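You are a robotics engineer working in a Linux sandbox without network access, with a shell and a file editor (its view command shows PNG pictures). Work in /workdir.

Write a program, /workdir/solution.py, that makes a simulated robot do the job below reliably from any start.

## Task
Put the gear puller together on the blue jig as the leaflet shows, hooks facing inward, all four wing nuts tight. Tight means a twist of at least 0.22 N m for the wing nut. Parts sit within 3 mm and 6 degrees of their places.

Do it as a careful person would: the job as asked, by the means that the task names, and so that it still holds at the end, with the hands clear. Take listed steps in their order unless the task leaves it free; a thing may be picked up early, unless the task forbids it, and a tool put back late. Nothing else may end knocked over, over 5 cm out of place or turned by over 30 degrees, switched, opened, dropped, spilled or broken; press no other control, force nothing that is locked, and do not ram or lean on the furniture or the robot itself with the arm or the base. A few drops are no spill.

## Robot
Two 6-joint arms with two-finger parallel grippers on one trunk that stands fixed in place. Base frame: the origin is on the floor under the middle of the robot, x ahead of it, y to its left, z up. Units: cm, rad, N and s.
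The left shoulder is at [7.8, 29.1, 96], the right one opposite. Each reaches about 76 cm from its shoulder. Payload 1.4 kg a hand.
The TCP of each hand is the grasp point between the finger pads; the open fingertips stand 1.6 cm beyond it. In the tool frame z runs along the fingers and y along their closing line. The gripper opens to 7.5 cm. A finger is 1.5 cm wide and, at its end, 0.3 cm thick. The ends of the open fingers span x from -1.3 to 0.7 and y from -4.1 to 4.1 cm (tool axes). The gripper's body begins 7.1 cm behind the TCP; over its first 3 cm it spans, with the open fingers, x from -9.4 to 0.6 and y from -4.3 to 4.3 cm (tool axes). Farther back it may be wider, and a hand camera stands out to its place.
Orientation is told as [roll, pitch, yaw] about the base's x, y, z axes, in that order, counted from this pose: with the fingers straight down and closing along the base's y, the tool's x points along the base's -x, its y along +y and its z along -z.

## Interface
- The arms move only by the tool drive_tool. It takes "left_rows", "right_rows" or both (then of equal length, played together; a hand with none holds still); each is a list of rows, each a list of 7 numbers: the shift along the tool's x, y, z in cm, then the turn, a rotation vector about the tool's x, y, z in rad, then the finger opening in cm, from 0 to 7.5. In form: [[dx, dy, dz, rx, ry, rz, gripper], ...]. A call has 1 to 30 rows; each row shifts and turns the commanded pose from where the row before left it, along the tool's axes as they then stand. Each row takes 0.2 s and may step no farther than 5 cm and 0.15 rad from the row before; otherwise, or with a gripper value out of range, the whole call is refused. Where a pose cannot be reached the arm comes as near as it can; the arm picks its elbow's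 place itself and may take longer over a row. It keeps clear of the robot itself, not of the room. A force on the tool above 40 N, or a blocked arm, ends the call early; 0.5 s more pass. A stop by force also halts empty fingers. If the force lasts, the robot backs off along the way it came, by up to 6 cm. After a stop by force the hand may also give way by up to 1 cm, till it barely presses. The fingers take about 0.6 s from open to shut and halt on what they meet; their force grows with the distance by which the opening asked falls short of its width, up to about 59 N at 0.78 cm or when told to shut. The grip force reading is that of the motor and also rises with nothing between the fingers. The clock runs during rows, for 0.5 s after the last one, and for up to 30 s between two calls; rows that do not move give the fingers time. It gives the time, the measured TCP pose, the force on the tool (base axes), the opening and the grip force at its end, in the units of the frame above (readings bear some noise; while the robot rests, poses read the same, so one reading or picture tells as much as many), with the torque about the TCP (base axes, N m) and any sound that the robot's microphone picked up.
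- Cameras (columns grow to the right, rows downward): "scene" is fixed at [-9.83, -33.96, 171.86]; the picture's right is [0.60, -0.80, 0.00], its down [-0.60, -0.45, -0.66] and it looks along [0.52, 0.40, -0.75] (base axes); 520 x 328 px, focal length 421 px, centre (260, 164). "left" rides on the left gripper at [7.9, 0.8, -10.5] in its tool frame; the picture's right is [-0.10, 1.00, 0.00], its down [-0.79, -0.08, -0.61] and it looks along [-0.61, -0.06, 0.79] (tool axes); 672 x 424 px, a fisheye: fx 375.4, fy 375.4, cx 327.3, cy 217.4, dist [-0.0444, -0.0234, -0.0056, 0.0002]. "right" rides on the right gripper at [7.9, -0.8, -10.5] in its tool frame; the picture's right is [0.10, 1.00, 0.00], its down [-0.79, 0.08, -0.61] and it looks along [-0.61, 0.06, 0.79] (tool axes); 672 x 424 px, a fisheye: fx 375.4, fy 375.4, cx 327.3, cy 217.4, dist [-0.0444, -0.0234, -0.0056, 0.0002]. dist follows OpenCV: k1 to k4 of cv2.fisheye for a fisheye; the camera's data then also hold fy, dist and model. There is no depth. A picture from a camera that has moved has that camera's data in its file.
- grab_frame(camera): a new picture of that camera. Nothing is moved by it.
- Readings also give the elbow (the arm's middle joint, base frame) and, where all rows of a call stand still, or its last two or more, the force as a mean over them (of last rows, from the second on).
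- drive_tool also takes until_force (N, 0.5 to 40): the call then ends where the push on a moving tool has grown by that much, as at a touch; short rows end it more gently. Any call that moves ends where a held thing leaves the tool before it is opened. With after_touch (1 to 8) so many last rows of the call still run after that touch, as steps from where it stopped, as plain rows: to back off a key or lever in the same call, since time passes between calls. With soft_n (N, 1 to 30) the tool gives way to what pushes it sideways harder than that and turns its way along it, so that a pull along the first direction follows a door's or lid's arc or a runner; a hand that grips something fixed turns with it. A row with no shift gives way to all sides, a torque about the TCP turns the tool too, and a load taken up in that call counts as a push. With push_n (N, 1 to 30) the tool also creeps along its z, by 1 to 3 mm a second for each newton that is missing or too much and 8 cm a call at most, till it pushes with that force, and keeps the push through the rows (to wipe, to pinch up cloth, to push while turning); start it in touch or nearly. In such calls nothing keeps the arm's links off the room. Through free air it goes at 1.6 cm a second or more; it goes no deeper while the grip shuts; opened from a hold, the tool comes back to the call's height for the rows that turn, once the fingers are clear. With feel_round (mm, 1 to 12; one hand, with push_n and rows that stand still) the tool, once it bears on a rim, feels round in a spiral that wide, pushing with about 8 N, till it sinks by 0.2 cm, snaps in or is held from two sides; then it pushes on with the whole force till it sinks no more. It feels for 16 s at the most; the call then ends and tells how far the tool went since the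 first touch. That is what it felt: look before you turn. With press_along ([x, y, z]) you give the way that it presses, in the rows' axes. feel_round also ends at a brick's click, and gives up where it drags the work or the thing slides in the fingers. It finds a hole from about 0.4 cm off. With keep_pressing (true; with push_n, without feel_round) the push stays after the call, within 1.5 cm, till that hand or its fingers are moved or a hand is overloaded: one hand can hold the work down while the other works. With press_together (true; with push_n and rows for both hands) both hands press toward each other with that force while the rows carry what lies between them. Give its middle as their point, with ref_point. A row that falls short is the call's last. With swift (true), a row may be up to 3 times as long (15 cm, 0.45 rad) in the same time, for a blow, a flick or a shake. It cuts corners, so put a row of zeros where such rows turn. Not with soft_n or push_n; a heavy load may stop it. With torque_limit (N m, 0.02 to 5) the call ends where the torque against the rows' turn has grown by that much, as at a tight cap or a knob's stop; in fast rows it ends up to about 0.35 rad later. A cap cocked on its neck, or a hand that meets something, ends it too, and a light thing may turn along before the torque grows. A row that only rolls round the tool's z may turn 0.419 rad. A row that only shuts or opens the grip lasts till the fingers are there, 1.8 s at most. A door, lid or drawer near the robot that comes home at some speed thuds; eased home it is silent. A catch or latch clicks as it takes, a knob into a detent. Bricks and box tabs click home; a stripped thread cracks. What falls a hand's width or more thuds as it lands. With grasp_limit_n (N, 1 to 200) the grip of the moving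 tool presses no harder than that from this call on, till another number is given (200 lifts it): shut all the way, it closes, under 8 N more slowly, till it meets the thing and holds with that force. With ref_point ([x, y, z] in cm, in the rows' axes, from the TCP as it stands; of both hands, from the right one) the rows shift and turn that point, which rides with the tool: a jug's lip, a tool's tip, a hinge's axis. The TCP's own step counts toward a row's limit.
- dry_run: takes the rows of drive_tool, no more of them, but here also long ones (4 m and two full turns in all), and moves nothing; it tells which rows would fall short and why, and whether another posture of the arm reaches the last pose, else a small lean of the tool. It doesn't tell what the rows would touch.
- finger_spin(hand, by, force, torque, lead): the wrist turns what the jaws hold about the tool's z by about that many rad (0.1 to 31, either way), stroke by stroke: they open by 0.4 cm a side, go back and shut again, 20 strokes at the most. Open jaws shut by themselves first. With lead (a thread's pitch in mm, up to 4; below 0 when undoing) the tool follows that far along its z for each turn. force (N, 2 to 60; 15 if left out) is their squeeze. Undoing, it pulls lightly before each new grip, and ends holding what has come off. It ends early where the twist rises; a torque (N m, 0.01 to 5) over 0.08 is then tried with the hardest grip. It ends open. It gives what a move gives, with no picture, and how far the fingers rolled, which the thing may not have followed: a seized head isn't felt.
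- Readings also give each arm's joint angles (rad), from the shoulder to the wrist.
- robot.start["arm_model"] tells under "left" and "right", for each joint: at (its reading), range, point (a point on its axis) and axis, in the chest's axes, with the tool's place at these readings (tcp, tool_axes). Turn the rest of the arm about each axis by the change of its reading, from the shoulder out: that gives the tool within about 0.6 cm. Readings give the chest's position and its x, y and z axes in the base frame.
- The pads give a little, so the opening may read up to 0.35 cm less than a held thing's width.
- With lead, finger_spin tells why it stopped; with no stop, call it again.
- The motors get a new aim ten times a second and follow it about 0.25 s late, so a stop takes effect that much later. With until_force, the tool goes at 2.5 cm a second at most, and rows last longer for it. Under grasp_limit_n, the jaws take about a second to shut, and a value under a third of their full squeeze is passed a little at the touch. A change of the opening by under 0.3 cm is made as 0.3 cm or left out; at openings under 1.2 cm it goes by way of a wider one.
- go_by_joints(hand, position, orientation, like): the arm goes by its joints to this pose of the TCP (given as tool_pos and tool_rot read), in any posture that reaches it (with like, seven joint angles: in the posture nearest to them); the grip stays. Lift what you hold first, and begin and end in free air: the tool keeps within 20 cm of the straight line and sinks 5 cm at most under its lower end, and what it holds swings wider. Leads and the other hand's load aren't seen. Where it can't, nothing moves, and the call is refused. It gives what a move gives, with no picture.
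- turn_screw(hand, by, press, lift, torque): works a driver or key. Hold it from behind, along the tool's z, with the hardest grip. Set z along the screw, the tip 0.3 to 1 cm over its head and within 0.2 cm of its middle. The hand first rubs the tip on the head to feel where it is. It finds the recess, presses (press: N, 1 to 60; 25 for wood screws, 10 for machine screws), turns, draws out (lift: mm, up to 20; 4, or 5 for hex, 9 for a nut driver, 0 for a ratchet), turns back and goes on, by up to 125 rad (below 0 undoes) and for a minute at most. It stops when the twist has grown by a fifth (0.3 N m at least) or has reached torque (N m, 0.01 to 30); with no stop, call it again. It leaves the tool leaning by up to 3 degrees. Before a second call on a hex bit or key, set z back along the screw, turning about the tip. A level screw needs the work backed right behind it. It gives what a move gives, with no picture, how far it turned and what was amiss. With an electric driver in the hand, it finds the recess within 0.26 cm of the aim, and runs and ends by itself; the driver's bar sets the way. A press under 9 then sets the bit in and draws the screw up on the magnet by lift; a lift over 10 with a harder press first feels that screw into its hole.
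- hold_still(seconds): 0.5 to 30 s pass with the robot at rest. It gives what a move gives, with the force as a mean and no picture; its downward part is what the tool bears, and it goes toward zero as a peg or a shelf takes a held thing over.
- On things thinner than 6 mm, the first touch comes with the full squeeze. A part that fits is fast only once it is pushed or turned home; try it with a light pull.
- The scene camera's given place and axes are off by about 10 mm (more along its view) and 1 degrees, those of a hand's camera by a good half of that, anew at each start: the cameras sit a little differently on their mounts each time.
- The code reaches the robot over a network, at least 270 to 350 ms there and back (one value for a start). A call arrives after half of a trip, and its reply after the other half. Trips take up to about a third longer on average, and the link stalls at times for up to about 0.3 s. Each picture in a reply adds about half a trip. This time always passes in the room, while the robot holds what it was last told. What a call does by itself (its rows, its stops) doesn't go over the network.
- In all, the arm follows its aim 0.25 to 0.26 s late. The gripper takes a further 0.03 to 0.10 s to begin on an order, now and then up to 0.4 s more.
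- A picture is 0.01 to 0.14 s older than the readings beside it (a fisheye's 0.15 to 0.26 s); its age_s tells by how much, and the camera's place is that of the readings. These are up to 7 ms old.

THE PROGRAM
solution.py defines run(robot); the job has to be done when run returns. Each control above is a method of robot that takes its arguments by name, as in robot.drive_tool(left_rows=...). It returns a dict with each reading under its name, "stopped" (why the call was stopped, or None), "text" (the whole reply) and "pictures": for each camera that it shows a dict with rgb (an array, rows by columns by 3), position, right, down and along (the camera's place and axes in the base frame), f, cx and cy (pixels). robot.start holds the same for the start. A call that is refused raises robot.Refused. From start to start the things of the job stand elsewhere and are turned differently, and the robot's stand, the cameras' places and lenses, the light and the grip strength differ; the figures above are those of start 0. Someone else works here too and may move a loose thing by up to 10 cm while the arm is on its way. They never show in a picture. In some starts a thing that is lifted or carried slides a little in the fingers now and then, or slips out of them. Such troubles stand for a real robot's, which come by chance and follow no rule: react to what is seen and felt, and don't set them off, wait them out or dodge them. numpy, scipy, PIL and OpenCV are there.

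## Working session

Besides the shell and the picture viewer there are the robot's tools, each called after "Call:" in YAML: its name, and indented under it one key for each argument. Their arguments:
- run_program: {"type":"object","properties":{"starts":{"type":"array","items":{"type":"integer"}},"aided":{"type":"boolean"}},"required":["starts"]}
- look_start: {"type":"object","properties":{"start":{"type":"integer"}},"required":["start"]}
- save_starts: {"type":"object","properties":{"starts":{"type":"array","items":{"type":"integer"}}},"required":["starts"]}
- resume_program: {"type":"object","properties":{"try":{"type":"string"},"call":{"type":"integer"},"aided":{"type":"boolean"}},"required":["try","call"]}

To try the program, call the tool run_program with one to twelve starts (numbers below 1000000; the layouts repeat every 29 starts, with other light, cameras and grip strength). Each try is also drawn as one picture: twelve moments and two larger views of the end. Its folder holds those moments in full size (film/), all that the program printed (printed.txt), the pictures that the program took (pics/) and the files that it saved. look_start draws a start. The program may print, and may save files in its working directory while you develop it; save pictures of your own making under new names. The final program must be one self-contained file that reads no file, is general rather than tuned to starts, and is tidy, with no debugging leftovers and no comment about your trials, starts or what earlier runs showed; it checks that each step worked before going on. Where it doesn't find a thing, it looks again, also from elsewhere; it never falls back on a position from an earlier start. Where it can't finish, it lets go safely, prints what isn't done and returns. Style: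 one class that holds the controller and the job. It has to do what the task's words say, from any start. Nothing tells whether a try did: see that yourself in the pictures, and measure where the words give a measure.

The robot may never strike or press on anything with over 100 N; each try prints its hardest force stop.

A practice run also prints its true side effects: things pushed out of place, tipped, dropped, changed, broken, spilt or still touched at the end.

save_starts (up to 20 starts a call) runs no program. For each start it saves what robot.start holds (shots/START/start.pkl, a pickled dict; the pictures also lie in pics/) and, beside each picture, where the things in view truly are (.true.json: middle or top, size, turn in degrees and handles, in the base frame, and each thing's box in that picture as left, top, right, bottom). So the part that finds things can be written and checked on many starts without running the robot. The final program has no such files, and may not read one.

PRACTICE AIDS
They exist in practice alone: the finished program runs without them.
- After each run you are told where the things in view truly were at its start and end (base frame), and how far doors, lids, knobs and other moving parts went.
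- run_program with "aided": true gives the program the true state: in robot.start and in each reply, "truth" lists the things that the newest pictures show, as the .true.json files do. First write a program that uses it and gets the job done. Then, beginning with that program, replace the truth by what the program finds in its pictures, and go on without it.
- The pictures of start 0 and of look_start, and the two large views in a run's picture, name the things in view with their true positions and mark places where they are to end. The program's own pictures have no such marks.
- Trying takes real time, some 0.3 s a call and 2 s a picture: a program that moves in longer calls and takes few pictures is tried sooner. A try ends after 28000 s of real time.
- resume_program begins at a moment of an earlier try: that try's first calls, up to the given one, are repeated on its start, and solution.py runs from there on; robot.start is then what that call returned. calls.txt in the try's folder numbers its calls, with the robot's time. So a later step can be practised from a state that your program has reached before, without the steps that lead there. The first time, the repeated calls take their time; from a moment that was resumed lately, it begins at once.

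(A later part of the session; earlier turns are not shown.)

```bash
cd /workdir; for s in 29 48 53; do echo "=========== $s"; grep -vE 'identify|review|jig|STATE' runs/029_start$s/log.txt | awk '/######## seat 11/{p=1} p' | grep -vE ' (tap|shaken) ' | cut -c1-190 | head -75; done
```

```text
=========== 29
######## seat 11 washer t 1219.1 cpu 74
654 === move washer washer left True 1.86 [38.0, -8.4, 75.5] 15.04 2.20 1219.10
659 refit washer 0.76 [ -0.4  -3.8   0.0 |  0.0  -0.0   0.3]
666 reach 1.24 [ -0.9  -1.1   1.8 |  0.1  -0.1  -0.0]
667 shut 2.20 2.07 58.40
669 held washer 0.74 [  0.1  -0.4  -0.0 | -2.0  -0.1   0.0] 2.07
673 held washer 0.78 [ -0.0  -0.0  -0.2 | -0.6  -0.4  -0.2] 2.07
676 aimed [  0.1  -0.6  18.3 | -0.4  -0.5  -0.2]
686 held washer 0.77 [  0.0  -0.3  -0.1 | -0.1  -0.1  -0.1] 2.07
689 aimed [  1.0  -0.3  14.5 | -0.1  -0.3   0.1]
693 sunk [  1.2  -0.6   2.8 |  0.0  -0.1   0.1]
694 seat washer 0.63 [ -0.1  -0.2   5.9 |  0.7   0.7  -0.0] else (0.71, array([-0.01, -0.02,  0.58,  0.05,  0.01,  0.  ]))
697 seat washer 0.80 [ -0.2  -0.1  -0.2 | -0.2  -0.1  -0.0] else (0.78, array([-0.1 ,  0.03,  0.11, -0.  , -0.01, -0.  ]))
######## seat 12 washer t 1301.1 cpu 76
697 === move washer washer left True 2.48 [38.0, -14.2, 75.5] 20.05 2.20 1301.10
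700 refit washer 0.74 [ -1.6  -5.0   0.1 | -0.2   0.0  -0.3]
704 reach 0.90 [  0.2   0.1  -1.2 |  0.6  -0.6  -0.4]
705 shut 2.20 2.07 59.00
707 held washer 0.73 [ -0.1  -0.7   1.1 | -2.1   0.6   0.4] 2.07
711 held washer 0.78 [  0.0  -0.1  -0.5 | -0.6   0.1   0.1] 2.07
714 aimed [  1.0   2.3  15.7 | -0.0  -0.2   0.1]
724 held washer 0.77 [ -0.0  -0.3  -0.2 | -0.2  -0.1  -0.1] 2.07
727 aimed [  1.4   1.1  17.5 | -0.5  -0.2   0.2]
737 held washer 0.76 [ -0.0  -0.3  -0.2 | -0.8   0.0  -0.0] 2.07
740 aimed [  1.5  -2.0  18.2 | -0.3  -1.4   0.0]
750 held washer 0.72 [  0.0  -0.2  -0.2 | -0.5   0.1   0.1] 2.07
753 aimed [ -0.0  -0.1  15.4 | -0.3  -0.6  -0.1]
763 held washer 0.77 [  0.0  -0.1  -0.1 | -0.0  -0.1  -0.1] 2.07
763 aimed [ -0.7   0.7  17.0 |  0.1   0.2  -0.6]
769 sunk [  0.1   1.1   7.5 |  0.3   0.4   0.3]
770 seat washer 0.73 [  0.1   0.3   8.8 | -0.1   0.2   0.0] else (0.76, array([-0.  ,  0.04,  0.89, -0.  ,  0.01, -0.  ]))
773 seat washer 0.51 [  0.3   0.1   0.5 | -0.1   0.2   0.0] else (0.85, array([-0.19,  0.03,  0.81, -0.18, -0.47,  0.02]))
773 !! trouble a washer is not on its seat
781 seat washer 0.51 [  0.2   0.1   0.2 | -0.0  -0.1  -0.0] else (0.77, array([-0.17,  0.05,  0.84, -0.02, -0.83, -0.01]))
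781 seat washer 0.51 [  0.2   0.1   0.2 | -0.0  -0.1  -0.0] else (0.77, array([-0.17,  0.05,  0.84, -0.02, -0.83, -0.01]))
781 === move washer washer left True 3.37 [51.2, 20.8, 79.2] 42.73 2.20 1464.10
784 refit washer 0.66 [  1.9  -0.5  -2.1 |  1.8  -0.2   1.5]
788 reach 0.94 [  0.7   0.1   0.7 | -0.6   0.7   0.4]
789 shut 2.20 2.07 59.30
791 held washer 0.79 [  1.8   0.1   0.7 | -0.4  -7.5   0.0] 2.07
795 held washer 0.80 [  0.3   0.0  -0.4 | -0.2  -2.3  -0.1] 2.07
798 aimed [ -1.2  -1.6  16.3 |  0.2  -0.7   0.0]
800 sunk [  0.3   0.8   3.6 |  0.8  -0.7   0.3]
801 seat washer 0.68 [ -0.4   0.4   6.0 | -0.4  -0.1   0.0] else (0.76, array([-0.06, -0.  ,  0.79, -0.14,  0.06,  0.  ]))
804 seat washer 0.72 [ -0.5   0.3   0.1 |  0.1  -0.2   0.0] else (0.79, array([-0.08, -0.02,  0.29,  0.03, -0.04, -0.  ]))
804 !! trouble a washer is not on its seat
812 seat washer 0.76 [ -0.2   0.1  -0.1 | -0.1  -0.2  -0.0] else (0.76, array([-0.04,  0.03,  0.07, -0.03, -0.02,  0.  ]))
######## seat 13 washer t 1514.0 cpu 82
812 === move washer washer left True 3.30 [37.9, -20.0, 75.5] 30.17 2.20 1514.00
815 refit washer 0.76 [  0.4  -6.5   0.1 | -0.2  -0.0  -0.2]
818 reach 0.35 [  0.0   0.5  -0.1 |  0.5  -0.1  -0.1]
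819 shut 2.20 2.07 59.00
821 held washer 0.67 [ -0.2   0.3   0.0 |  6.5   0.4  -0.9] 2.07
825 held washer 0.64 [  0.3  -0.8   2.0 |  1.3   0.6   0.1] 2.07
828 aimed [  0.5  -0.1  16.5 |  0.1   1.1   0.1]
838 held washer 0.62 [  0.0  -0.1   0.0 | -0.3   0.3   0.2] 2.07
839 aimed [ -0.2   0.7  13.9 | -0.5  -0.2  -0.6]
849 held washer 0.64 [  0.1  -0.1   0.0 | -0.1  -0.3  -0.1] 2.07
850 aimed [  0.2   0.6  15.9 |  0.3  -0.2   0.3]
860 held washer 0.64 [  0.0   0.0  -0.1 |  0.5   0.1   0.0] 2.07
861 aimed [ -0.5   0.8  13.5 |  0.2   0.6   0.3]
871 held washer 0.63 [  0.0  -0.2   0.0 | -0.8   0.3   0.3] 2.07
874 aimed [  0.2   0.5  12.9 | -0.5  -0.8  -0.1]
882 !! trouble a washer would not go into its place
897 slot washer 0.05
897 slot washer 0.00
897 slot washer 0.00
903 slot washer 0.15
903 slot washer 0.22
903 slot washer 0.28
909 slot washer 0.11
909 slot washer 0.22
909 slot washer 0.28
909 === move washer washer right True 4.53 [37.9, -25.9, 75.5] 39.94 2.20 1708.10
914 refit washer 0.80 [ -1.9   5.7   0.0 |  0.1   0.0   0.3]
=========== 48
######## seat 11 washer t 1795.7 cpu 81
943 === move washer washer left True 1.64 [32.3, 6.8, 75.7] 5.04 2.20 1795.70
946 refit washer 0.63 [  0.8  -0.8  -0.0 |  0.0  -0.0  -0.0]
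949 reach 0.55 [  0.6  -0.1  -0.5 | -0.0   0.2  -0.4]
950 shut 2.20 2.06 57.00
952 held washer 0.60 [ -0.2  -0.4   0.3 | -4.6  -0.2  -0.2] 2.06
956 held washer 0.70 [ -0.2  -0.0  -0.3 |  4.2   0.1  -0.2] 2.06
959 aimed [  1.4   0.2  17.3 | -0.3  -0.0  -0.1]
961 sunk [ -0.1  -0.7   2.0 | -0.2   0.7  -0.1]
962 seat washer 0.34 [  0.0   0.2   6.2 | -0.1  -0.0  -0.0] else (0.7, array([ 0.01, -0.02,  0.25, -0.02,  0.1 , -0.  ]))
965 seat washer 0.71 [  0.1   0.2   0.1 | -0.1  -0.0   0.0] else (0.7, array([-0.05,  0.04,  0.18,  0.01,  0.05,  0.  ]))
######## seat 12 washer t 1833.8 cpu 83
965 === move washer washer left True 1.63 [32.4, 1.1, 75.7] 5.04 2.20 1833.80
968 refit washer 0.62 [  0.6  -2.5  -0.0 |  0.0  -0.0  -0.0]
977 reach 1.20 [ -0.4  -0.5   1.5 | -0.0  -0.5  -0.2]
978 shut 2.20 2.06 56.70
980 held washer 0.56 [ -0.4   0.2   0.1 | -1.3   0.2   0.1] 2.06
984 held washer 0.64 [ -0.2  -0.1  -0.1 |  1.0   0.2   0.1] 2.06
987 aimed [  1.5   1.8  16.5 | -0.5   1.0   0.0]
990 sunk [  0.6   1.3   2.3 | -1.3   1.9  -0.5]
991 seat washer 0.49 [ -0.1   0.6   5.8 | -0.4   0.1  -0.0] else (0.78, array([-0.03,  0.06,  0.48, -0.06,  0.11, -0.  ]))
994 seat washer 0.71 [  0.0   0.6   0.1 | -0.2  -0.2  -0.0] else (0.76, array([-0.06,  0.07,  0.19, -0.02,  0.06,  0.  ]))
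######## seat 13 washer t 1881.5 cpu 85
994 === move washer washer left True 1.62 [32.3, -4.7, 75.7] 5.05 2.20 1881.50
997 refit washer 0.71 [  1.9  -1.7  -0.1 |  0.0  -0.0   0.1]
1001 reach 0.85 [ -0.0  -1.0   0.9 |  0.3   0.3  -0.1]
1002 shut 2.20 2.06 56.70
1004 held washer 0.58 [ -0.5  -0.6   0.7 | -1.5   0.1  -0.2] 2.06
1008 held washer 0.65 [ -0.2  -0.1  -0.1 |  0.2   0.3  -0.0] 2.06
1011 aimed [ -0.1   1.4  16.5 | -0.0   0.5   0.3]
1014 sunk [  0.6   0.2   3.6 | -0.6   0.6  -0.4]
1015 seat washer 0.58 [  0.0  -0.1   5.7 | -0.1   0.3   0.0] else (0.76, array([-0.03,  0.01,  0.52, -0.03,  0.09, -0.  ]))
1018 seat washer 0.72 [  0.2  -0.1   0.2 |  0.1   0.0   0.0] else (0.73, array([-0.05, -0.02,  0.18, -0.01,  0.05, -0.  ]))
######## seat 14 washer t 1923.5 cpu 88
1018 === move washer washer left True 1.67 [32.4, -10.5, 75.7] 10.05 2.20 1923.50
1021 refit washer 0.63 [  1.3  -3.2  -0.0 |  0.0  -0.0  -0.0]
1026 reach 0.67 [ -0.4   0.7  -0.7 | -0.3  -0.2  -0.0]
1027 shut 2.20 2.06 57.30
1029 held washer 0.61 [ -0.7   0.5   0.3 |  0.2   1.2   0.4] 2.06
1033 held washer 0.62 [ -0.2  -0.2  -0.0 |  0.9   0.5   0.3] 2.06
1034 aimed [  1.2  -0.9  15.4 | -0.5   0.7  -0.1]
1044 held washer 0.73 [  0.1  -0.4  -0.1 |  1.6   0.8   0.4] 2.06
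1047 aimed [  1.8  -0.3  15.7 |  0.1   1.4   0.2]
1057 held washer 0.71 [ -0.1  -0.1   0.0 | -0.5   0.5   0.3] 2.06
1059 aimed [ -0.1  -0.1  13.7 | -0.2  -0.3  -0.4]
1069 held washer 0.71 [  0.0  -0.1  -0.1 | -0.3   0.3   0.2] 2.06
1070 aimed [  0.2   0.1  16.1 | -0.3   0.0  -0.1]
1080 held washer 0.74 [ -0.0  -0.1  -0.1 |  0.2   0.3   0.2] 2.06
1082 aimed [  0.3   1.3  13.5 | -0.0   0.5   0.2]
1090 !! trouble a washer would not go into its place
1105 slot washer 0.14
1105 slot washer 0.00
1105 slot washer 0.00
1105 slot washer 0.00
1111 slot washer 0.16
1111 slot washer 0.23
1111 slot washer 0.25
1111 slot washer 0.24
1111 === move washer washer left True 4.95 [51.6, 41.9, 74.8] 8.54 2.20 2116.20
1114 refit washer 0.41 [  3.1  18.9  -1.3 | -0.2   0.8   0.6]
1114 !! trouble a washer is not where it was
1122 slot washer 0.00
1122 slot washer 0.00
1122 slot washer 0.00
1122 slot washer 0.00
1128 slot washer 0.14
1128 slot washer 0.19
1128 slot washer 0.20
1128 slot washer 0.23
1134 slot washer 0.13
1134 slot washer 0.16
1134 slot washer 0.17
1134 slot washer 0.26
1184 slot washer 0.25
1184 slot washer 0.25
=========== 53
######## seat 11 washer t 1027.5 cpu 64
548 === move washer washer left True 3.22 [38.0, -19.8, 75.6] 30.03 2.20 1027.50
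553 refit washer 0.68 [  1.5  -6.5   0.0 | -0.1  -0.0  -0.1]
558 reach 0.56 [ -0.5   0.2   0.3 |  0.6  -0.8   0.4]
559 shut 2.20 2.08 51.50
561 held washer 0.62 [ -0.7   0.3   0.1 |  5.2   1.2   0.2] 2.08
565 held washer 0.60 [ -0.4   1.3   5.1 | 27.2   7.6   0.2] 2.08
565 !! trouble a washer sits wrongly in the fingers
580 slot washer 0.00
586 slot washer 0.25
586 === move washer washer right True 3.65 [37.2, -37.3, 75.6] 34.97 2.20 1098.80
591 refit washer 0.72 [ -0.1  -2.4   0.0 | -0.1  -0.0  -0.1]
596 reach 0.96 [ -0.2   1.0   0.0 | -0.8  -0.8  -0.8]
597 shut 2.20 2.05 51.00
599 held washer 0.77 [ -0.2  -0.6   0.9 | -0.3  -0.5  -0.3] 2.05
603 held washer 0.61 [  0.0  -0.1  -0.1 | -0.5   0.2   0.2] 2.05
604 aimed [ -0.1   0.3  15.1 |  0.2  -0.7  -0.3]
614 held washer 0.66 [  0.1  -0.1  -0.1 |  0.4  -0.4  -0.3] 2.05
615 aimed [ -0.5   0.7  14.9 | -0.5   0.8  -0.2]
618 sunk [  2.3  -1.0   6.2 | -0.7   0.7   0.5]
619 seat washer 0.54 [  0.1  -0.1   7.5 | -0.1   0.3  -0.0] else (0.5, array([-0.02, -0.02,  0.91, -0.62,  0.61,  0.01]))
622 seat washer 0.79 [ -0.0  -0.1  -0.3 |  0.3  -0.4   0.0] else (0.4, array([ 0.02, -0.03,  0.31, -0.02,  0.02,  0.  ]))
######## seat 12 washer t 1171.1 cpu 72
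622 === move washer washer right True 3.84 [37.5, -31.5, 75.6] 35.10 2.20 1171.10
625 refit washer 0.72 [  0.9   2.0  -0.0 |  0.0  -0.1  -0.2]
628 reach 0.85 [  1.2   0.2  -0.3 | -0.1   0.0   0.3]
629 shut 2.20 2.08 50.80
631 held washer 0.61 [ -0.3  -0.4   0.3 | -6.2   1.5   0.1] 2.08
635 held washer 0.51 [ -0.1   0.1  -0.0 |  0.3  -0.6   0.4] 2.08
638 aimed [  2.1  -2.2  18.1 |  0.7  -0.1  -0.1]
645 sunk [  1.3   1.2   3.6 |  0.3  -0.0   1.1]
646 seat washer 0.49 [  0.0   0.0   6.8 | -0.2   0.1  -0.0] else (0.57, array([ 0.  , -0.02,  0.53,  0.04, -0.01, -0.  ]))
649 seat washer 0.70 [  0.1  -0.2  -0.2 |  0.1  -0.5   0.0] else (0.5, array([ 0.02, -0.02,  0.3 ,  0.01,  0.02, -0.  ]))
######## seat 13 washer t 1223.6 cpu 74
649 === move washer washer right True 2.94 [49.4, -10.8, 75.1] 24.24 2.20 1223.60
652 refit washer 0.30 [ -8.4 -18.7  -0.9 |  0.3  -0.2  -0.6]
652 !! trouble a washer is not where it was
660 slot washer 0.22
660 slot washer 0.21
660 slot washer 0.16
660 === move washer washer left True 2.64 [58.0, 16.9, 75.1] 8.90 2.20 1243.90
665 refit washer 0.32 [ -3.7 -13.0   0.4 |  1.1  -0.4  -1.9]
665 !! trouble a washer is not where it was
673 slot washer 0.19
673 slot washer 0.22
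673 slot washer 0.35
679 slot washer 0.17
679 slot washer 0.22
679 slot washer 0.34
679 === move washer washer right True 2.66 [37.8, -25.6, 75.6] 25.05 2.20 1279.00
684 refit washer 0.65 [  0.6   1.3   0.0 |  0.0  -0.0  -0.0]
691 reach 0.99 [  1.2  -0.2   0.8 | -0.0  -1.1   0.4]
692 shut 2.20 2.05 51.20
694 held washer 0.69 [  0.1   0.6   0.6 | -0.1  -0.5   0.4] 2.05
698 held washer 0.59 [  0.1  -0.1  -0.2 |  2.6  -1.0   0.7] 2.05
701 aimed [ -2.3   0.6  14.6 | -0.0  -0.1  -0.0]
705 sunk [  0.2   0.9   4.7 | -0.1  -1.1   0.1]
706 seat washer 0.54 [  0.1   0.0   6.8 | -0.6   0.8  -0.0] else (0.58, array([ 0.01, -0.03,  0.56,  0.01, -0.02, -0.  ]))
709 seat washer 0.76 [ -0.1   0.2   0.2 |  0.0   0.0  -0.0] else (0.62, array([-0.02, -0.03,  0.19, -0.05, -0.  , -0.  ]))
######## seat 14 washer t 1335.9 cpu 85
709 === move washer washer right True 7.03 [59.9, -4.9, 74.6] 19.18 2.20 1335.90
712 refit washer 0.58 [ -2.3  -6.6   3.6 | -5.6  15.3  18.2]
712 !! trouble no way was found to bring a washer to its place
762 slot washer 0.25
762 slot washer 0.27
762 slot washer 0.22
762 slot washer 0.23
800 slot washer 0.25
800 slot washer 0.23
800 slot washer 0.22
800 slot washer 0.22
806 slot washer 0.25
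806 slot washer 0.23
806 slot washer 0.22
806 slot washer 0.22
```

```bash
cd /workdir; grep -vE 'identify|review|STATE' runs/029_start29/log.txt | awk '$1>=819 && $1<=884' | cut -c1-150; echo; grep -vE 'identify|review|STATE' runs/029_start48/log.txt | awk '$1>=1027 && $1<=1060' | cut -c1-150; CY=150 python3 dev/pic.py 029_start29:825,838,871,029_start48:1033,1044,1080 150 3 all
```

```text
819 shut 2.20 2.07 59.00
821 held washer 0.67 [ -0.2   0.3   0.0 |  6.5   0.4  -0.9] 2.07
825 held washer 0.64 [  0.3  -0.8   2.0 |  1.3   0.6   0.1] 2.07
825 jig 0.74 [  0.8   0.1   0.0]
828 aimed [  0.5  -0.1  16.5 |  0.1   1.1   0.1]
829 tap [ -1.0   1.0  10.7 |  0.5   1.9   0.1]
830 shaken [ -0.2   2.4  10.7 |  0.7   1.8  -0.2]
831 tap [ -0.7  -1.5  10.7 | -0.1   1.8  -0.3]
832 shaken [ -0.4  -1.4  10.8 |  0.2   1.8  -0.7]
833 tap [ -1.8  -0.1  10.7 |  0.6   2.0  -0.0]
834 shaken [ -1.4   0.0  10.8 |  0.9   1.9  -0.4]
835 tap [ -0.4   2.0  10.9 |  0.7   1.8   0.1]
836 shaken [ -0.0   2.5  11.1 |  1.0   1.8  -0.2]
838 held washer 0.62 [  0.0  -0.1   0.0 | -0.3   0.3   0.2] 2.07
838 jig 0.73 [  1.0   0.0  -0.0]
839 aimed [ -0.2   0.7  13.9 | -0.5  -0.2  -0.6]
840 tap [ -0.1  -0.0  10.6 | -0.4  -0.0  -0.3]
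841 shaken [ -0.0  -0.3  10.8 | -0.2  -0.1  -0.8]
842 tap [ -1.6  -0.1  10.6 | -0.4   0.3  -0.1]
843 shaken [ -1.3   0.0  10.4 | -0.0   0.3  -0.6]
844 tap [ -1.9   0.8  10.6 |  0.1   0.4  -0.1]
845 shaken [ -1.5   1.9  10.8 |  0.4   0.3  -0.4]
846 tap [ -0.6   0.3  10.6 | -0.6   0.2  -0.1]
847 shaken [ -0.2   0.3  10.8 | -0.4   0.2  -0.4]
849 held washer 0.64 [  0.1  -0.1   0.0 | -0.1  -0.3  -0.1] 2.07
849 jig 0.72 [  2.3  -1.8   0.5]
850 aimed [  0.2   0.6  15.9 |  0.3  -0.2   0.3]
851 tap [ -1.2   2.5  10.4 |  0.6   0.5   0.3]
852 shaken [ -1.0   2.8  10.1 |  0.9   0.5  -0.3]
853 tap [ -2.3   1.7  10.0 |  0.3   0.9   0.0]
854 shaken [ -2.2   1.7  10.1 |  0.5   0.8  -0.5]
855 tap [ -0.0  -0.6  10.2 | -0.2   0.4  -0.4]
856 shaken [ -0.2  -0.9  10.2 |  0.2   0.4  -0.9]
857 tap [  0.1   2.1  10.1 |  0.3   0.4  -0.1]
858 shaken [ -0.4   0.2  10.1 |  0.5   0.4  -0.7]
860 held washer 0.64 [  0.0   0.0  -0.1 |  0.5   0.1   0.0] 2.07
860 jig 0.73 [  2.0  -1.0   0.4]
861 aimed [ -0.5   0.8  13.5 |  0.2   0.6   0.3]
862 tap [ -0.9  -0.9  10.2 | -0.0   0.9   0.1]
863 shaken [ -0.5   0.9   9.9 |  0.4   0.9  -0.3]
864 tap [ -0.2   1.7   9.9 |  0.4   0.9  -0.1]
865 shaken [ -0.1   1.7  10.0 |  0.7   0.9  -0.5]
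866 tap [ -4.2   2.5   9.8 |  0.4   1.9   0.1]
867 shaken [ -4.3   1.7   9.9 |  0.8   1.8  -0.7]
868 tap [  1.3   2.1  10.4 |  0.8   0.5  -0.1]
869 shaken [  1.8   3.0  10.5 |  1.2   0.5  -0.6]
871 held washer 0.63 [  0.0  -0.2   0.0 | -0.8   0.3   0.3] 2.07
871 jig 0.73 [  1.7   0.2   0.2]
874 aimed [  0.2   0.5  12.9 | -0.5  -0.8  -0.1]
875 tap [ -3.7  -0.5  10.2 | -0.8   0.2  -0.1]
876 shaken [ -3.8  -0.4  10.3 | -0.5   0.2  -0.7]
877 tap [ -1.7   1.9  10.4 |  0.2  -0.3  -0.1]
878 shaken [ -1.5   1.7  10.5 |  0.5  -0.3  -0.6]
879 tap [ -0.7   1.7  10.3 |  0.2  -0.4  -0.1]
880 shaken [ -0.0   3.8  10.5 |  0.6  -0.5  -0.4]
881 tap [  0.2  -3.8  10.7 | -1.4  -0.5  -0.6]
882 shaken [  0.3  -3.3  10.8 | -0.9  -0.5  -1.1]
882 !! trouble a washer would not go into its place

1027 shut 2.20 2.06 57.30
1029 held washer 0.61 [ -0.7   0.5   0.3 |  0.2   1.2   0.4] 2.06
1033 held washer 0.62 [ -0.2  -0.2  -0.0 |  0.9   0.5   0.3] 2.06
1033 jig 0.73 [  0.3  -0.1  -0.1]
1034 aimed [  1.2  -0.9  15.4 | -0.5   0.7  -0.1]
1035 tap [ -0.6  -1.3  10.1 | -0.4   1.5  -0.2]
1036 shaken [ -0.8   0.4  10.2 | -0.3   1.6  -0.6]
1037 tap [ -0.7   1.2  10.2 | -0.5   1.6   0.3]
1038 shaken [ -0.7   0.6  10.2 | -0.3   1.6  -0.5]
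1039 tap [ -0.6   0.5  10.0 | -0.5   1.6   0.1]
1040 shaken [ -0.5   0.1  10.2 | -0.5   1.6  -0.9]
1041 tap [ -0.6   0.2  10.2 | -0.4   1.5   0.1]
1042 shaken [ -0.7  -0.5  10.1 | -0.3   1.6  -0.7]
1044 held washer 0.73 [  0.1  -0.4  -0.1 |  1.6   0.8   0.4] 2.06
1044 jig 0.77 [  0.8  -1.4  -0.3]
1047 aimed [  1.8  -0.3  15.7 |  0.1   1.4   0.2]
1048 tap [ -1.1   0.4  10.2 |  0.0   2.4   0.3]
1049 shaken [ -1.1   1.0  10.3 |  0.3   2.5  -0.2]
1050 tap [ -0.7  -0.3  10.3 |  0.1   2.4   0.1]
1051 shaken [ -1.3   1.0  10.0 |  0.2   2.6  -0.8]
1052 tap [ -1.1  -0.3  10.1 |  0.4   2.5  -0.3]
1053 shaken [ -1.4   2.0  10.2 |  0.9   2.7  -0.8]
1054 tap [ -1.4   0.6  10.4 |  0.0   2.6   0.2]
1055 shaken [ -1.6   0.1  10.1 |  0.2   2.7  -0.6]
1057 held washer 0.71 [ -0.1  -0.1   0.0 | -0.5   0.5   0.3] 2.06
1057 jig 0.76 [  0.8  -0.0   0.1]
1059 aimed [ -0.1  -0.1  13.7 | -0.2  -0.3  -0.4]
1060 tap [ -1.1  -0.3   9.9 | -0.1   0.1  -0.1]
```

View /workdir/tmp/a.png

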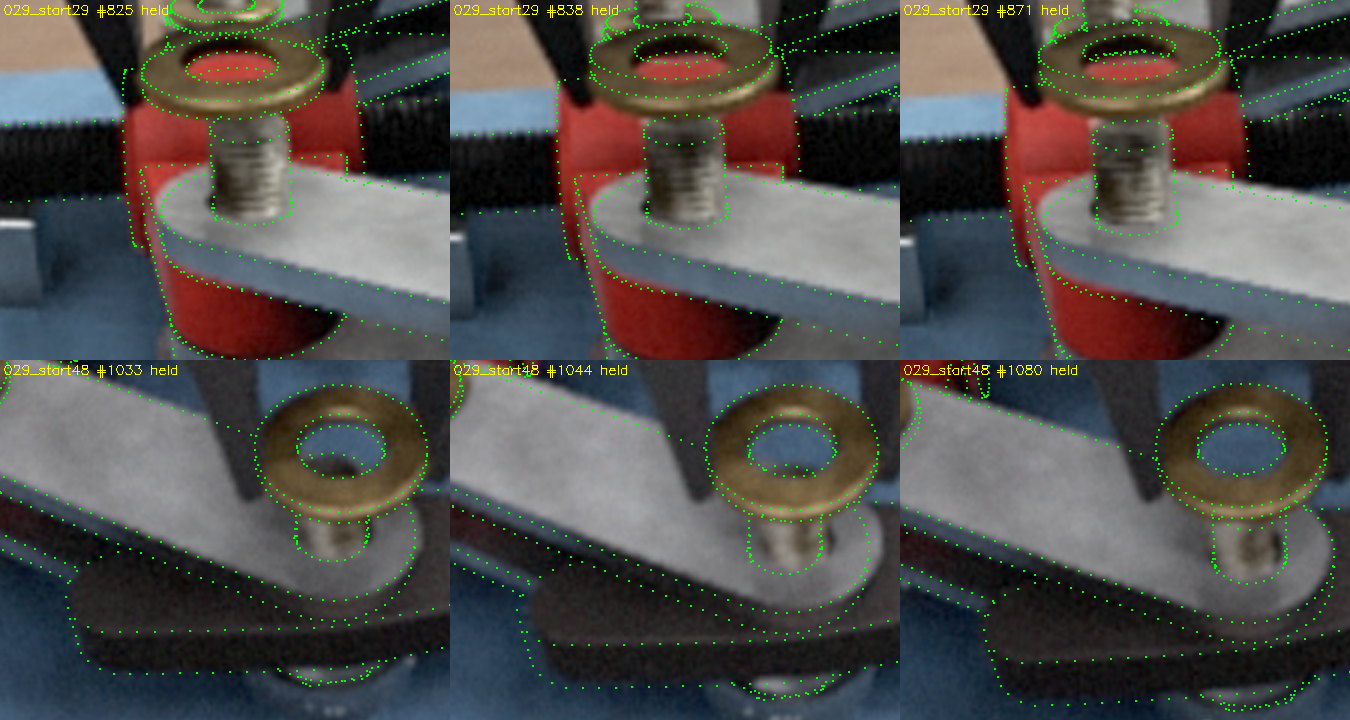

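```bash
cd /workdir; ls runs | tr '\n' ' '; grep -l feel_round runs/*/calls.txt | head
```

```text
003_start0 004_start0 005_start0 006_start0 006_start1 007_start0 007_start12 007_start22 007_start5 008_start12 008_start19 008_start4 009_start13 009_start5 010_start12 010_start22 011_start22 012_start22 013_start22 014_start22 015_start22 016_start22 017_start22 018_start22 019_start22 020_start22 021_start22 022_start22 023_start13 023_start19 023_start8 024_start0 024_start1 024_start10 024_start11 024_start12 024_start2 024_start3 024_start4 024_start5 024_start6 024_start7 024_start9 025_start14 025_start15 025_start16 025_start17 025_start18 025_start20 025_start21 025_start23 025_start25 025_start26 025_start27 025_start28 026_start21 027_start0 027_start13 027_start22 027_start8 028_start13 028_start21 028_start22 029_start29 029_start32 029_start33 029_start37 029_start42 029_start48 029_start51 029_start53 
```

```bash
cd /workdir; cat src/b_shapes.py; sed -n 1,123p src/c_arm.py
```

```text
# ---------------------------------------------------------------- the things of the job

TABLE, BOARD, PLATE = 74.0, 74.9, 75.0
PITCH = 0.15
PAST_WINGS = 5.4        # the opening at which the fingers pass round a nut's wings
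NOTCH = np.pi / 12      # the step in which a nut's turns are planned
DETOUR = 3.0            # what it costs to put a part down on the way, in the units that plans are weighed in
JIG_SIZE, BOARD_SIZE = (21.17, 28.95), (31, 24)
POCKETS = [(7.8, 0.12), (4.0, 6.0), (-4.0, 6.0), (-7.8, 0.12)]
ALONG_Y = frame(axes=turn(-X * np.pi / 2))
UPRIGHT = frame(axes=turn(X * np.pi / 2))
STANDING = np.eye(3)
FLIP = frame(axes=turn(Y * np.pi))


def bulk(part):
    """A prism that only hides things."""
    part.edges = part.edges[:0]
    return part


def jig_shape():
    """The jig, from the middle of its plate's top: y runs from the hooks' end to the yoke's."""
    parts = [prism(rounded(*JIG_SIZE, 0.8), -0.9, 0, step=0.6)]
    for x, y in POCKETS:
        parts += [prism(ring(1.405, x, y), 0, 1.17, [hexagon(1.74, x, y)], step=0.25), bulk(prism(ring(1.2, x, y), 0, 0.55))]
    for side in (1, -1):
        parts.append(prism(rounded(3.98, 1.6, 0, 8 * side, -10), 0, 1.76, step=0.3))
        for k in (1, -1):
            parts.append(prism(ring(0.29, 8 * side + 1.4 * k, -10, 10), 1.76, 2.53))
            parts.append(prism(ring(0.41, 9.39 * side, 13.3 * k, 12), 0, 0.1, foot=False))
    parts.append(bulk(prism(rounded(8.6, 1.6, 0, 0, -12.6), -0.1, 0)))
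    return solid(*parts, *[prism(rounded(1.99, 1.19, 0, 0, y), 0, 1.65, step=0.3) for y in (10, -4)])


def board_shape(strips, height):
    return solid(prism(rounded(*BOARD_SIZE), -0.9, 0, step=0.6),
                 *[prism(rounded(length, width, 0, x, y), 0, height, step=0.3) for length, width, x, y in strips])


BOARDS = {'rack': board_shape([(0.88, 22, x, 0) for x in (7.2, 11.6, -6.2)], 0.78),
          'board': board_shape([(1.7, 1.7, 4, 4.5), (1.7, 1.7, 12.8, 4.4), (1.7, 1.7, 8.4, -5.5)], 1.3)}
SLOTS = [(kind, level(x, y, 0.78)) for kind, x in (('link', 9.4), ('washer', -6.2)) for y in (8.7, 2.9, -2.9, -8.7)]


def bolt_shape():
    return solid(prism(hexagon(1.69), 0, 0.6, step=0.15), prism(ring(0.5, corners=20), 0.6, 2.62, step=0.15),
                 prism(ring(0.5, corners=20), 2.62, 3.97, foot=False, step=0.15))


def nut_shape():
    wing = np.array([(0.95, 0.05), (2.12, 1.3), (2.15, 1.88), (1.9, 2.16), (1.52, 2.09), (0.77, 1.04)])
    return solid(prism(ring(0.94), 0, 1.0, [ring(0.53, corners=20)], step=0.15),
                 *[prism(wing * (side, 1), -0.175, 0.175, pose=UPRIGHT, step=0.15) for side in (1, -1)])


def jaw_shape():
    """A jaw from the middle of its hole: the shank runs along -y and the hook points along -x."""
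    edge = [(-2.5, -12.9), (-2.56, -12.55), (-1.05, -12.45), (-0.71, -11.9), (-0.7, -3.15), (-1.3, 0.05), (-0.32, 3.47),
            (-0.08, 3.8), (0.22, 3.9), (0.63, 3.83), (0.97, 3.48), (1.29, 0.05), (1.06, -3.1), (1.05, -12.4), (0.63, -13.29),
            (-0.25, -13.59)]
    return solid(prism(np.array(edge), -0.58, 0.58, [ring(0.545)], step=0.25))


def yoke_shape():
    """The yoke from between its holes: the spindle's tip points along -y."""
    angles = np.linspace(-1.42, 1.42, 12)
    ear = np.vstack([(1.5, -1.58), np.c_[4 + 1.195 * np.cos(angles), 1.195 * np.sin(angles)], (1.5, 1.58)])
    return solid(*[prism(ear * (side, 1), -0.55, 0.55, [ring(0.535, 4 * side)]) for side in (1, -1)],
                 prism(ring(1.695), -1.82, 1.82, pose=ALONG_Y, taper=0.875),
                 prism(ring(0.655, corners=16), -11.95, 5.25, pose=ALONG_Y, step=0.3),
                 prism(ring(0.0655, corners=16), -12.85, -11.95, pose=ALONG_Y, taper=10),
                 prism(hexagon(1.61), 5.25, 6.95, pose=ALONG_Y))


def spins(count):
    return [level(0, 0, 0, 2 * np.pi * k / count) for k in range(count)]


def pinches(centres, yaws, width, leans=(0,)):
    """Places to grip: a frame whose y is the closing line, the width there and how ill it suits."""
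    return [Item(pose=level(*centre, np.radians(yaw)) @ frame(axes=turn(X * np.radians(lean))), width=width, cost=cost + abs(lean) / 8)
            for *centre, cost in centres for yaw in yaws for lean in leans]


# Of each kind of part: its shape, the ways that it rests, how far it may lean at rest, from what lean it falls upright,
# the turns that leave it alike, its mass in kg, its centre of mass, and where it is gripped and how far the fingers reach below that.
KINDS = {
    'bolt': Item(shape=bolt_shape(), count=4, rests=[STANDING, turn(Y * 1.69)], sway=0.1, topple=0.37, alike=spins(6),
                 mass=0.033, middle=(0, 0, 1.6), depths=(0.95, 0.48),
                 pinches=pinches([(0, 0, 2.5, 0), (0, 0, 3.2, 0.5)], range(0, 360, 15), 1.0) + pinches([(0, 0, 2, -8)], (90, 270), 4.1, (83, -83))),
    'link': Item(shape=solid(prism(rounded(9.4, 2.4, 1.2), 0, 0.5, [ring(0.53, 3.5), ring(0.53, -3.5)])),
                 count=4, rests=[STANDING], sway=0.08, topple=0, alike=spins(2), mass=0.08, middle=(0, 0, 0.25), depths=(0.45, 0.21),
                 pinches=pinches([(0, 0, 0.25, 0), (0.7, 0, 0.25, 0.6), (-0.7, 0, 0.25, 0.6)], (0, 180), 2.4)),
    'washer': Item(shape=solid(prism(ring(1.1), 0, 0.22, [ring(0.56)], step=0.15)),
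                   count=4, rests=[STANDING], sway=0.1, topple=0, alike=spins(24), mass=0.005, middle=(0, 0, 0.1), depths=(0.5, 0.28, 0.08),
                   pinches=pinches([(0, 0, 0.11, 0)], range(0, 360, 15), 2.2)),
    'nut': Item(shape=nut_shape(), count=4, rests=[STANDING, turn(X * 2.13)], sway=0.2, topple=0.77, alike=spins(2),
                mass=0.03, middle=(0, 0, 0.75), depths=(0.5, 0.3),
                pinches=pinches([(0, 0, 0.65, 0)], (0, 180), 1.88) + pinches([(0, 0, 0.65, 0.5)], (20, 160, 200, 340), 1.88)
                + pinches([(0, 0, 0.65, 1.5)], (40, 140, 220, 320), 1.88) + pinches([(0, 0, 1.6, 2.5)], (90, 270), 4.28)
                + pinches([(1.7, 0, 1.7, 8), (-1.7, 0, 1.7, 8)], (0, 180), 0.35)),
    'jaw': Item(shape=jaw_shape(), count=2, rests=[STANDING, FLIP[:3, :3]], sway=0.1, topple=0, alike=spins(1),
                mass=0.28, middle=(0, -4.8, 0), depths=(0.46, 0.28),
                pinches=pinches([(0.17, y, 0, 0.4 * abs(y + 4.6)) for y in (-4.6, -3.7, -5.6, -6.6, -7.6)], (90, 270), 1.75)
                + pinches([(0, 0.05, 0, 9)], (90, 270), 2.59) + pinches([(0.16, 2, 0, 12)], (84, 264), 1.95)
                + pinches([(-1.85, -12.85, 0, 15)], (-6.6, 173.4), 0.85)),
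    'yoke': Item(shape=yoke_shape(), count=1, rests=[STANDING], sway=0.3, topple=0, alike=[np.eye(4), FLIP],
                 mass=0.5, middle=(0, -1.2, 0), depths=(0.95, 0.55, 0.3),
                 pinches=pinches([(0, -3.5, 0, 0), (0, -4.5, 0, 1.5), (0, 3.3, 0, 3)], (90, 270), 1.31, range(-40, 41, 8))),
}


def seats():
    """The leaflet's steps in order, far side first: what goes where on the jig, and how far above that it first touches."""
    bars = [(np.add(one, other) / 2, np.arctan2(*np.subtract(one, other)[::-1])) for one, other in (POCKETS[:2], POCKETS[2:])]
    steps = [('bolt', level(x, y, 0.56), 0.61) for x, y in POCKETS]
    steps += [('link', level(*middle, 1.19, yaw), 3.35) for middle, yaw in bars]
    steps += [('yoke', level(0, POCKETS[1][1], 2.3), 2.8)]
    steps += [('jaw', level(*POCKETS[0], 2.31), 2.8), ('jaw', level(*POCKETS[3], 2.31) @ FLIP, 2.8)]
    steps += [('link', level(*middle, 2.9, yaw), 1.65) for middle, yaw in bars]
    steps += [('washer', level(x, y, 3.4), 1.15) for x, y in POCKETS]
    steps += [('nut', level(x, y, 3.62), 0.92) for x, y in POCKETS]
    return [Item(kind=kind, pose=pose, drop=drop, part=None, tight=False) for kind, pose, drop in steps]


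# ---------------------------------------------------------------- the hand

TIP, FRONT = 1.55, 0.58
FINGER = np.array([(-6.4, -10.5, 2.55), (-4.5, -9.7, 2.15), (-3.0, -5.0, 1.65), (-1.0, -2.45, 0.98), (TIP, -0.48, 0.33)])  # z, back, thickness
LENS = np.array([7.9, 0, -10.5])
DOWN = np.diag([-1.0, 1.0, -1.0])


def hand_gap(points, width, opening):
    """How far points, in the tool's axes, lie from the hand while its fingers move between two openings."""
    x, y, z = points[..., 0], np.abs(points[..., 1]), points[..., 2]
    back, thick = np.interp(z, FINGER[:, 0], FINGER[:, 1]), np.interp(z, FINGER[:, 0], FINGER[:, 2])
    slant = np.where((z < -3) & (z > -4.5), 0.3, 0.7)
    fingers = reduce(np.maximum, [x - FRONT, (back - x) * slant, width / 2 - y, (y - opening / 2 - thick) * 0.95, z - TIP, -7 - z])
    body = reduce(np.maximum, [x - 1.0, -10.6 - x, y - np.maximum(5.2, opening / 2 + 2.6), z + 6.3, -11 - z])
    return np.minimum(np.minimum(fingers, body), np.linalg.norm(points - LENS, axis=-1) - 2.3)


def finger_corners(opening, side):
    """The four corners of each cross-section of a finger."""
    return np.array([[(x, side * (opening / 2 + y), z) for x in (FRONT, back) for y in (0, thick)] for z, back, thick in FINGER])


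# Points on the hand and wrist: place, the radius to keep clear round it, and how it moves with the opening.
HAND = np.array([(*corner, 0.3 * (corner[2] < 0), side / 2) for side in (1, -1) for corner in finger_corners(0, side).reshape(-1, 3)]
                + [(*corner, 0.3, 0) for corner in product((1.0, -4.8, -10.6), (-5.2, 0, 5.2), (-6.3, -10.5))]
                + [(*LENS, 2.6, 0), (4, 0, -12, 1.8, 0)] + [(-4.4, 0, z, 4.8, 0) for z in (-13, -17, -21)])


def hand_points(tools, opening):
    return carry(tools, HAND[:, :3] + np.multiply.outer(opening, HAND[:, 4])[..., None] * Y)


@cache
def grips_of(kind):
    """All ways to hold a kind of part: the tool's poses in the part's axes, the widths and the costs."""
    kind, found = KINDS[kind], []
    cloud, zs = thin(kind.shape.cloud, 0.25), np.linspace(-2, TIP, 143)
    pad = np.vstack([np.c_[np.interp(zs, FINGER[:, 0], FINGER[:, 1]), 0 * zs, zs], np.c_[0 * zs + FRONT, 0 * zs, zs],
                     np.linspace((FINGER[-1, 1], 0, TIP), (FRONT, 0, TIP), 40)])
    for rest, pinch, tilt, (rank, depth) in product(kind.rests, kind.pinches, np.radians(range(-45, 56, 5)), enumerate(kind.depths)):
        line, axes = pinch.pose[:3, 1], turn(-Y * tilt) @ DOWN
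        if abs(rest[2] @ line) > (0.15 if kind.topple else 0.7):
            continue
        along = unit(np.cross(line, rest[2]))
        points = pad @ axes.T
        level_there = points[:, 2].min() + depth
        chord = points[points[:, 2] < level_there, 0]
        tool = frame(pinch.pose[:3, 3], np.c_[along, line, np.cross(along, line)]) @ frame((-(chord.min() + chord.max()) / 2, 0, -level_there), axes)
        if hand_gap(carry(inverse(tool), cloud), pinch.width + 0.35, pinch.width + 0.35).min() > -0.02:
            found.append((tool, pinch.width, pinch.cost + 0.8 * rank))
    tools, widths, costs = map(np.array, zip(*found))
    return Item(tools=tools, widths=widths, costs=costs)


def over_ground(kind, axes):
    """Which grips keep the hand above the level ground that a part, turned so, rests on."""
    grips = grips_of(kind)
    tools = frame(-Z * (KINDS[kind].shape.cloud @ axes[2]).min(), axes) @ grips.tools
    return ((hand_points(tools, grips.widths + 1)[..., 2] - HAND[:, 3]).min(1) > 0) & (tools[:, 2, 2] < -0.55)


FINGER_SHAPE = solid(
    prism(np.vstack([FINGER[:, [2, 0]] + (0.04, 0.03), (-0.04, TIP + 0.03), (-0.04, -6.4)]), -0.5, FRONT + 0.04,
          pose=frame(axes=np.array([Y, Z, X]).T)),
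    prism(np.vstack([FINGER[:, [1, 0]], (FRONT, TIP), (FRONT, -6.4)]), -0.35, 0.06, pose=UPRIGHT))


def middle_of(part):
    return carry(part.pose, KINDS[part.kind].middle)


def fingers_in(view):
    return [(FINGER_SHAPE, view.tool @ frame(Y * side * view.opening / 2, np.diag([1, side, 1]))) for side in (1, -1)]


def likeness(kind, pose, other):
    """By how far two poses of a part differ, but for turns that leave it alike."""
    points = KINDS[kind].shape.cloud[::25]
    return min(np.linalg.norm(carry(pose @ alike, points) - carry(other, points), axis=1).max() for alike in KINDS[kind].alike)


# ---------------------------------------------------------------- the arms

JOINTS = [0, 1, 3, 4, 5, 6]
HOME = np.array([0, 0, 1, 1, 1, 0]) * np.pi / 2
PARKED = np.array([-0.8, 0.0, 1.7, 1.25, 1.57, 0])
STRAIGHT = 0.24                                         # the elbow's reading with the arm stretched
FRICTION = np.array([8, 30, 20, 21, 22, 17]) * 1e-3     # by how much a link trails its aim
PLAY = np.array([2.7, 1.6, 0.6, 1.4, 2.7, 1.2]) * 1e-3  # by how much a link trails its motor
SCATTER = np.array([2.5, 5, 7, 4, 3.5, 3]) * 1e-3       # how uncertain a joint's small step is
PLINTH = np.array([(0, 0, 82.9), (17.4, 44, 3.6)])      # the middle and the half sizes of the room kept round the robot's plate
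HULL = np.vstack([finger_corners(4, 1).reshape(-1, 3), finger_corners(4, -1).reshape(-1, 3),
                  list(product((0, -4.4, -8.6), (-5.6, 5.6), (-4.8, -8))), list(product((7.6, 9), (-1.2, 1.2), (-11.2, -12.6)))])
STIFFNESS = np.array([80, 80, 80, 10, 10, 10.0])        # N m per rad
DOUBT = np.r_[[0.04] * 6, [0.5] * 3, [0.01] * 3, [0.2] * 3, [0.01] * 3]   # joint zeros, camera mount, arm's foot


def picture_pose(picture):
    u, _, v = np.linalg.svd(np.array([picture['right'], picture['down'], picture['along']]).T)
    return frame(picture['position'], u @ v)


def tool_frame(place, angles):
    return frame(place, Rotation.from_euler('xyz', angles).as_matrix() @ DOWN)


def adjoint(pose):
    """Carries a small shift and turn from a frame's own axes into those that it is given in."""
    axes = pose[:3, :3]
    return np.block([[axes, np.cross(pose[:3, 3], axes.T).T], [np.zeros((3, 3)), axes]])


def make_arm(name, start):
    """An arm's links as they stand with the upper arm up and the fingers down."""
    model = start['arm_model'][name]
    chest = np.round(start['chest position'], 1)
    pose, points, axes = np.eye(4), [], []
    for joint, home in zip(JOINTS, HOME):
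        point, axis = np.array(model['point'][joint]) + chest, unit(np.array(model['axis'][joint]))
        points.append(carry(pose, point))
        axes.append(pose[:3, :3] @ axis)
        pose = pose @ frame(point) @ frame(axes=turn(axis * (home - model['at'][joint]))) @ frame(-point)
    points, tcp = np.array(points), carry(pose, np.array(model['tcp']) + chest)
    wrist = np.array([points[3, 0], points[0, 1], points[4, 2]])
    steps = np.diff([points[0], points[1], points[2], points[3], wrist, tcp], axis=0) * (1, 0, 1)
    tool = tool_frame(start[name + '_tool_pos'], start[name + '_tool_rot'])
    return Item(name=name, foot=points[0], steps=steps, signs=np.round(np.sum(axes * np.array([Z, Y, Y, Y, X, Z]), 1)),
                limits=np.array(model['range'])[JOINTS], mount=inverse(tool) @ picture_pose(start['pictures'][name]),
                error=np.zeros(18), aim=None, grip=7.5, sag=np.array([0, -4, -5, 0, 0, 0]) * 1e-3, friction=FRICTION.copy(), held=None,
                white=None)


def forward(arm, joints, true=True):
    """The tool's pose at joint readings, truly or as the robot reckons it; with the joints' places and axes."""
    pose = frame(arm.foot) @ nudge(arm.error[12:] * true)
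    angles = (joints + arm.error[:6] * true - HOME) * arm.signs
    points, axes = [], []
    for axis, angle, sign, step in zip((Z, Y, Y, Y, X, Z), angles, arm.signs, [*arm.steps[:4], np.zeros(3), arm.steps[4]]):
        points.append(pose[:3, 3])
        axes.append(pose[:3, :3] @ axis * sign)
        spin = turn(axis * angle)
        pose = pose @ frame(spin @ step, spin)
    return pose @ frame(axes=DOWN), np.array(points), np.array(axes)


def tool_at(arm, joints):
    return forward(arm, joints)[0]


def jacobian(arm, joints, point=None):
    """How a point on the tool moves and the tool turns with each joint, in the base's axes."""
    pose, points, axes = forward(arm, joints)
    return np.vstack([np.cross(axes, (pose[:3, 3] if point is None else point) - points).T, axes.T])


def reckoned(arm, joints):
    """The tool's poses, as the robot reckons them, at many joint readings."""
    angles = (joints - HOME) * arm.signs
    pitches = np.cumsum(angles[:, :4] * (0, 1, 1, 1), 1)
    reach = np.exp(1j * pitches) @ (arm.steps[:4, 2] + 1j * arm.steps[:4, 0])
    axes = (Rotation.from_euler('ZYX', np.c_[angles[:, 0], pitches[:, 3], angles[:, 4]]) * Rotation.from_rotvec(angles[:, 5:] * Z)).as_matrix()
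    poses = np.tile(np.eye(4), (len(joints), 1, 1))
    poses[:, :3, :3] = axes @ DOWN
    poses[:, :3, 3] = arm.foot + np.c_[reach.imag * np.cos(angles[:, 0]), reach.imag * np.sin(angles[:, 0]), reach.real] + axes @ arm.steps[4]
    return poses


def body_gap(arm, joints):
    """How far the hand stays outside the room that the robot keeps round its own plate and the arm's foot."""
    points = carry(reckoned(arm, joints), HULL)
    plate = np.max(np.abs(points - PLINTH[0]) - PLINTH[1], -1)
    foot = np.maximum(np.linalg.norm((points - arm.foot)[..., :2], axis=-1) - 7, points[..., 2] - 101)
    return np.minimum(plate, foot).min(-1)


def postures(arm, poses, margin):
    """The joint readings that put the tool truly at each of many poses; not a number where one is out of reach."""
    local = inverse(frame(arm.foot) @ nudge(arm.error[12:])) @ poses
    axes = local[..., :3, :3] * np.diag(DOWN)
    wrist = local[..., :3, 3] - axes @ arm.steps[4]
    yaw = np.arctan2(wrist[..., 1], wrist[..., 0])
    flat = (axes[..., 0, :] + 1j * axes[..., 1, :]) * np.exp(-1j * yaw)[..., None]
    pitch = np.arctan2(flat[..., 2].real, axes[..., 2, 2])
    lean, roll = -np.arcsin(np.clip(flat[..., 2].imag, -1, 1)), np.arctan2(flat[..., 0].imag, flat[..., 1].imag)
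    base, upper, lower, hand = arm.steps[:4, 2] + 1j * arm.steps[:4, 0]
    reach = wrist[..., 2] + 1j * np.hypot(wrist[..., 0], wrist[..., 1]) - hand * np.exp(1j * pitch) - base
    bend = np.arccos(np.clip((abs(reach) ** 2 - abs(upper) ** 2 - abs(lower) ** 2) / (2 * abs(upper * lower)), -1, 1))
    shoulder = np.angle(reach) - np.angle(abs(upper) + abs(lower) * np.exp(1j * bend)) - np.angle(upper)
    elbow = bend - np.angle(lower) + np.angle(upper)
    joints = np.stack([yaw, shoulder, elbow, pitch - shoulder - elbow, lean, roll], -1) * arm.signs + HOME - arm.error[:6]
    within = np.all((joints > arm.limits[:, 0] + margin) & (joints < arm.limits[:, 1] - margin), -1) & (bend > 0.14 + margin)
    return np.where(within[..., None], joints, np.nan)


def solve(arm, pose, margin=0.07):
    joints = postures(arm, pose, margin)
    return None if np.isnan(joints[0]) or pose[0, 3] < 38 and body_gap(arm, joints[None])[0] < 12 * margin - 0.7 else joints


def hand_pose(place, yaw, tilt=0.0, lean=0.0):
    """A tool pose: tilt swings the fingers forward about their closing line, lean swings them to the left."""
    return frame(place, turn(Z * yaw) @ turn(X * lean) @ turn(-Y * tilt) @ DOWN)
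```

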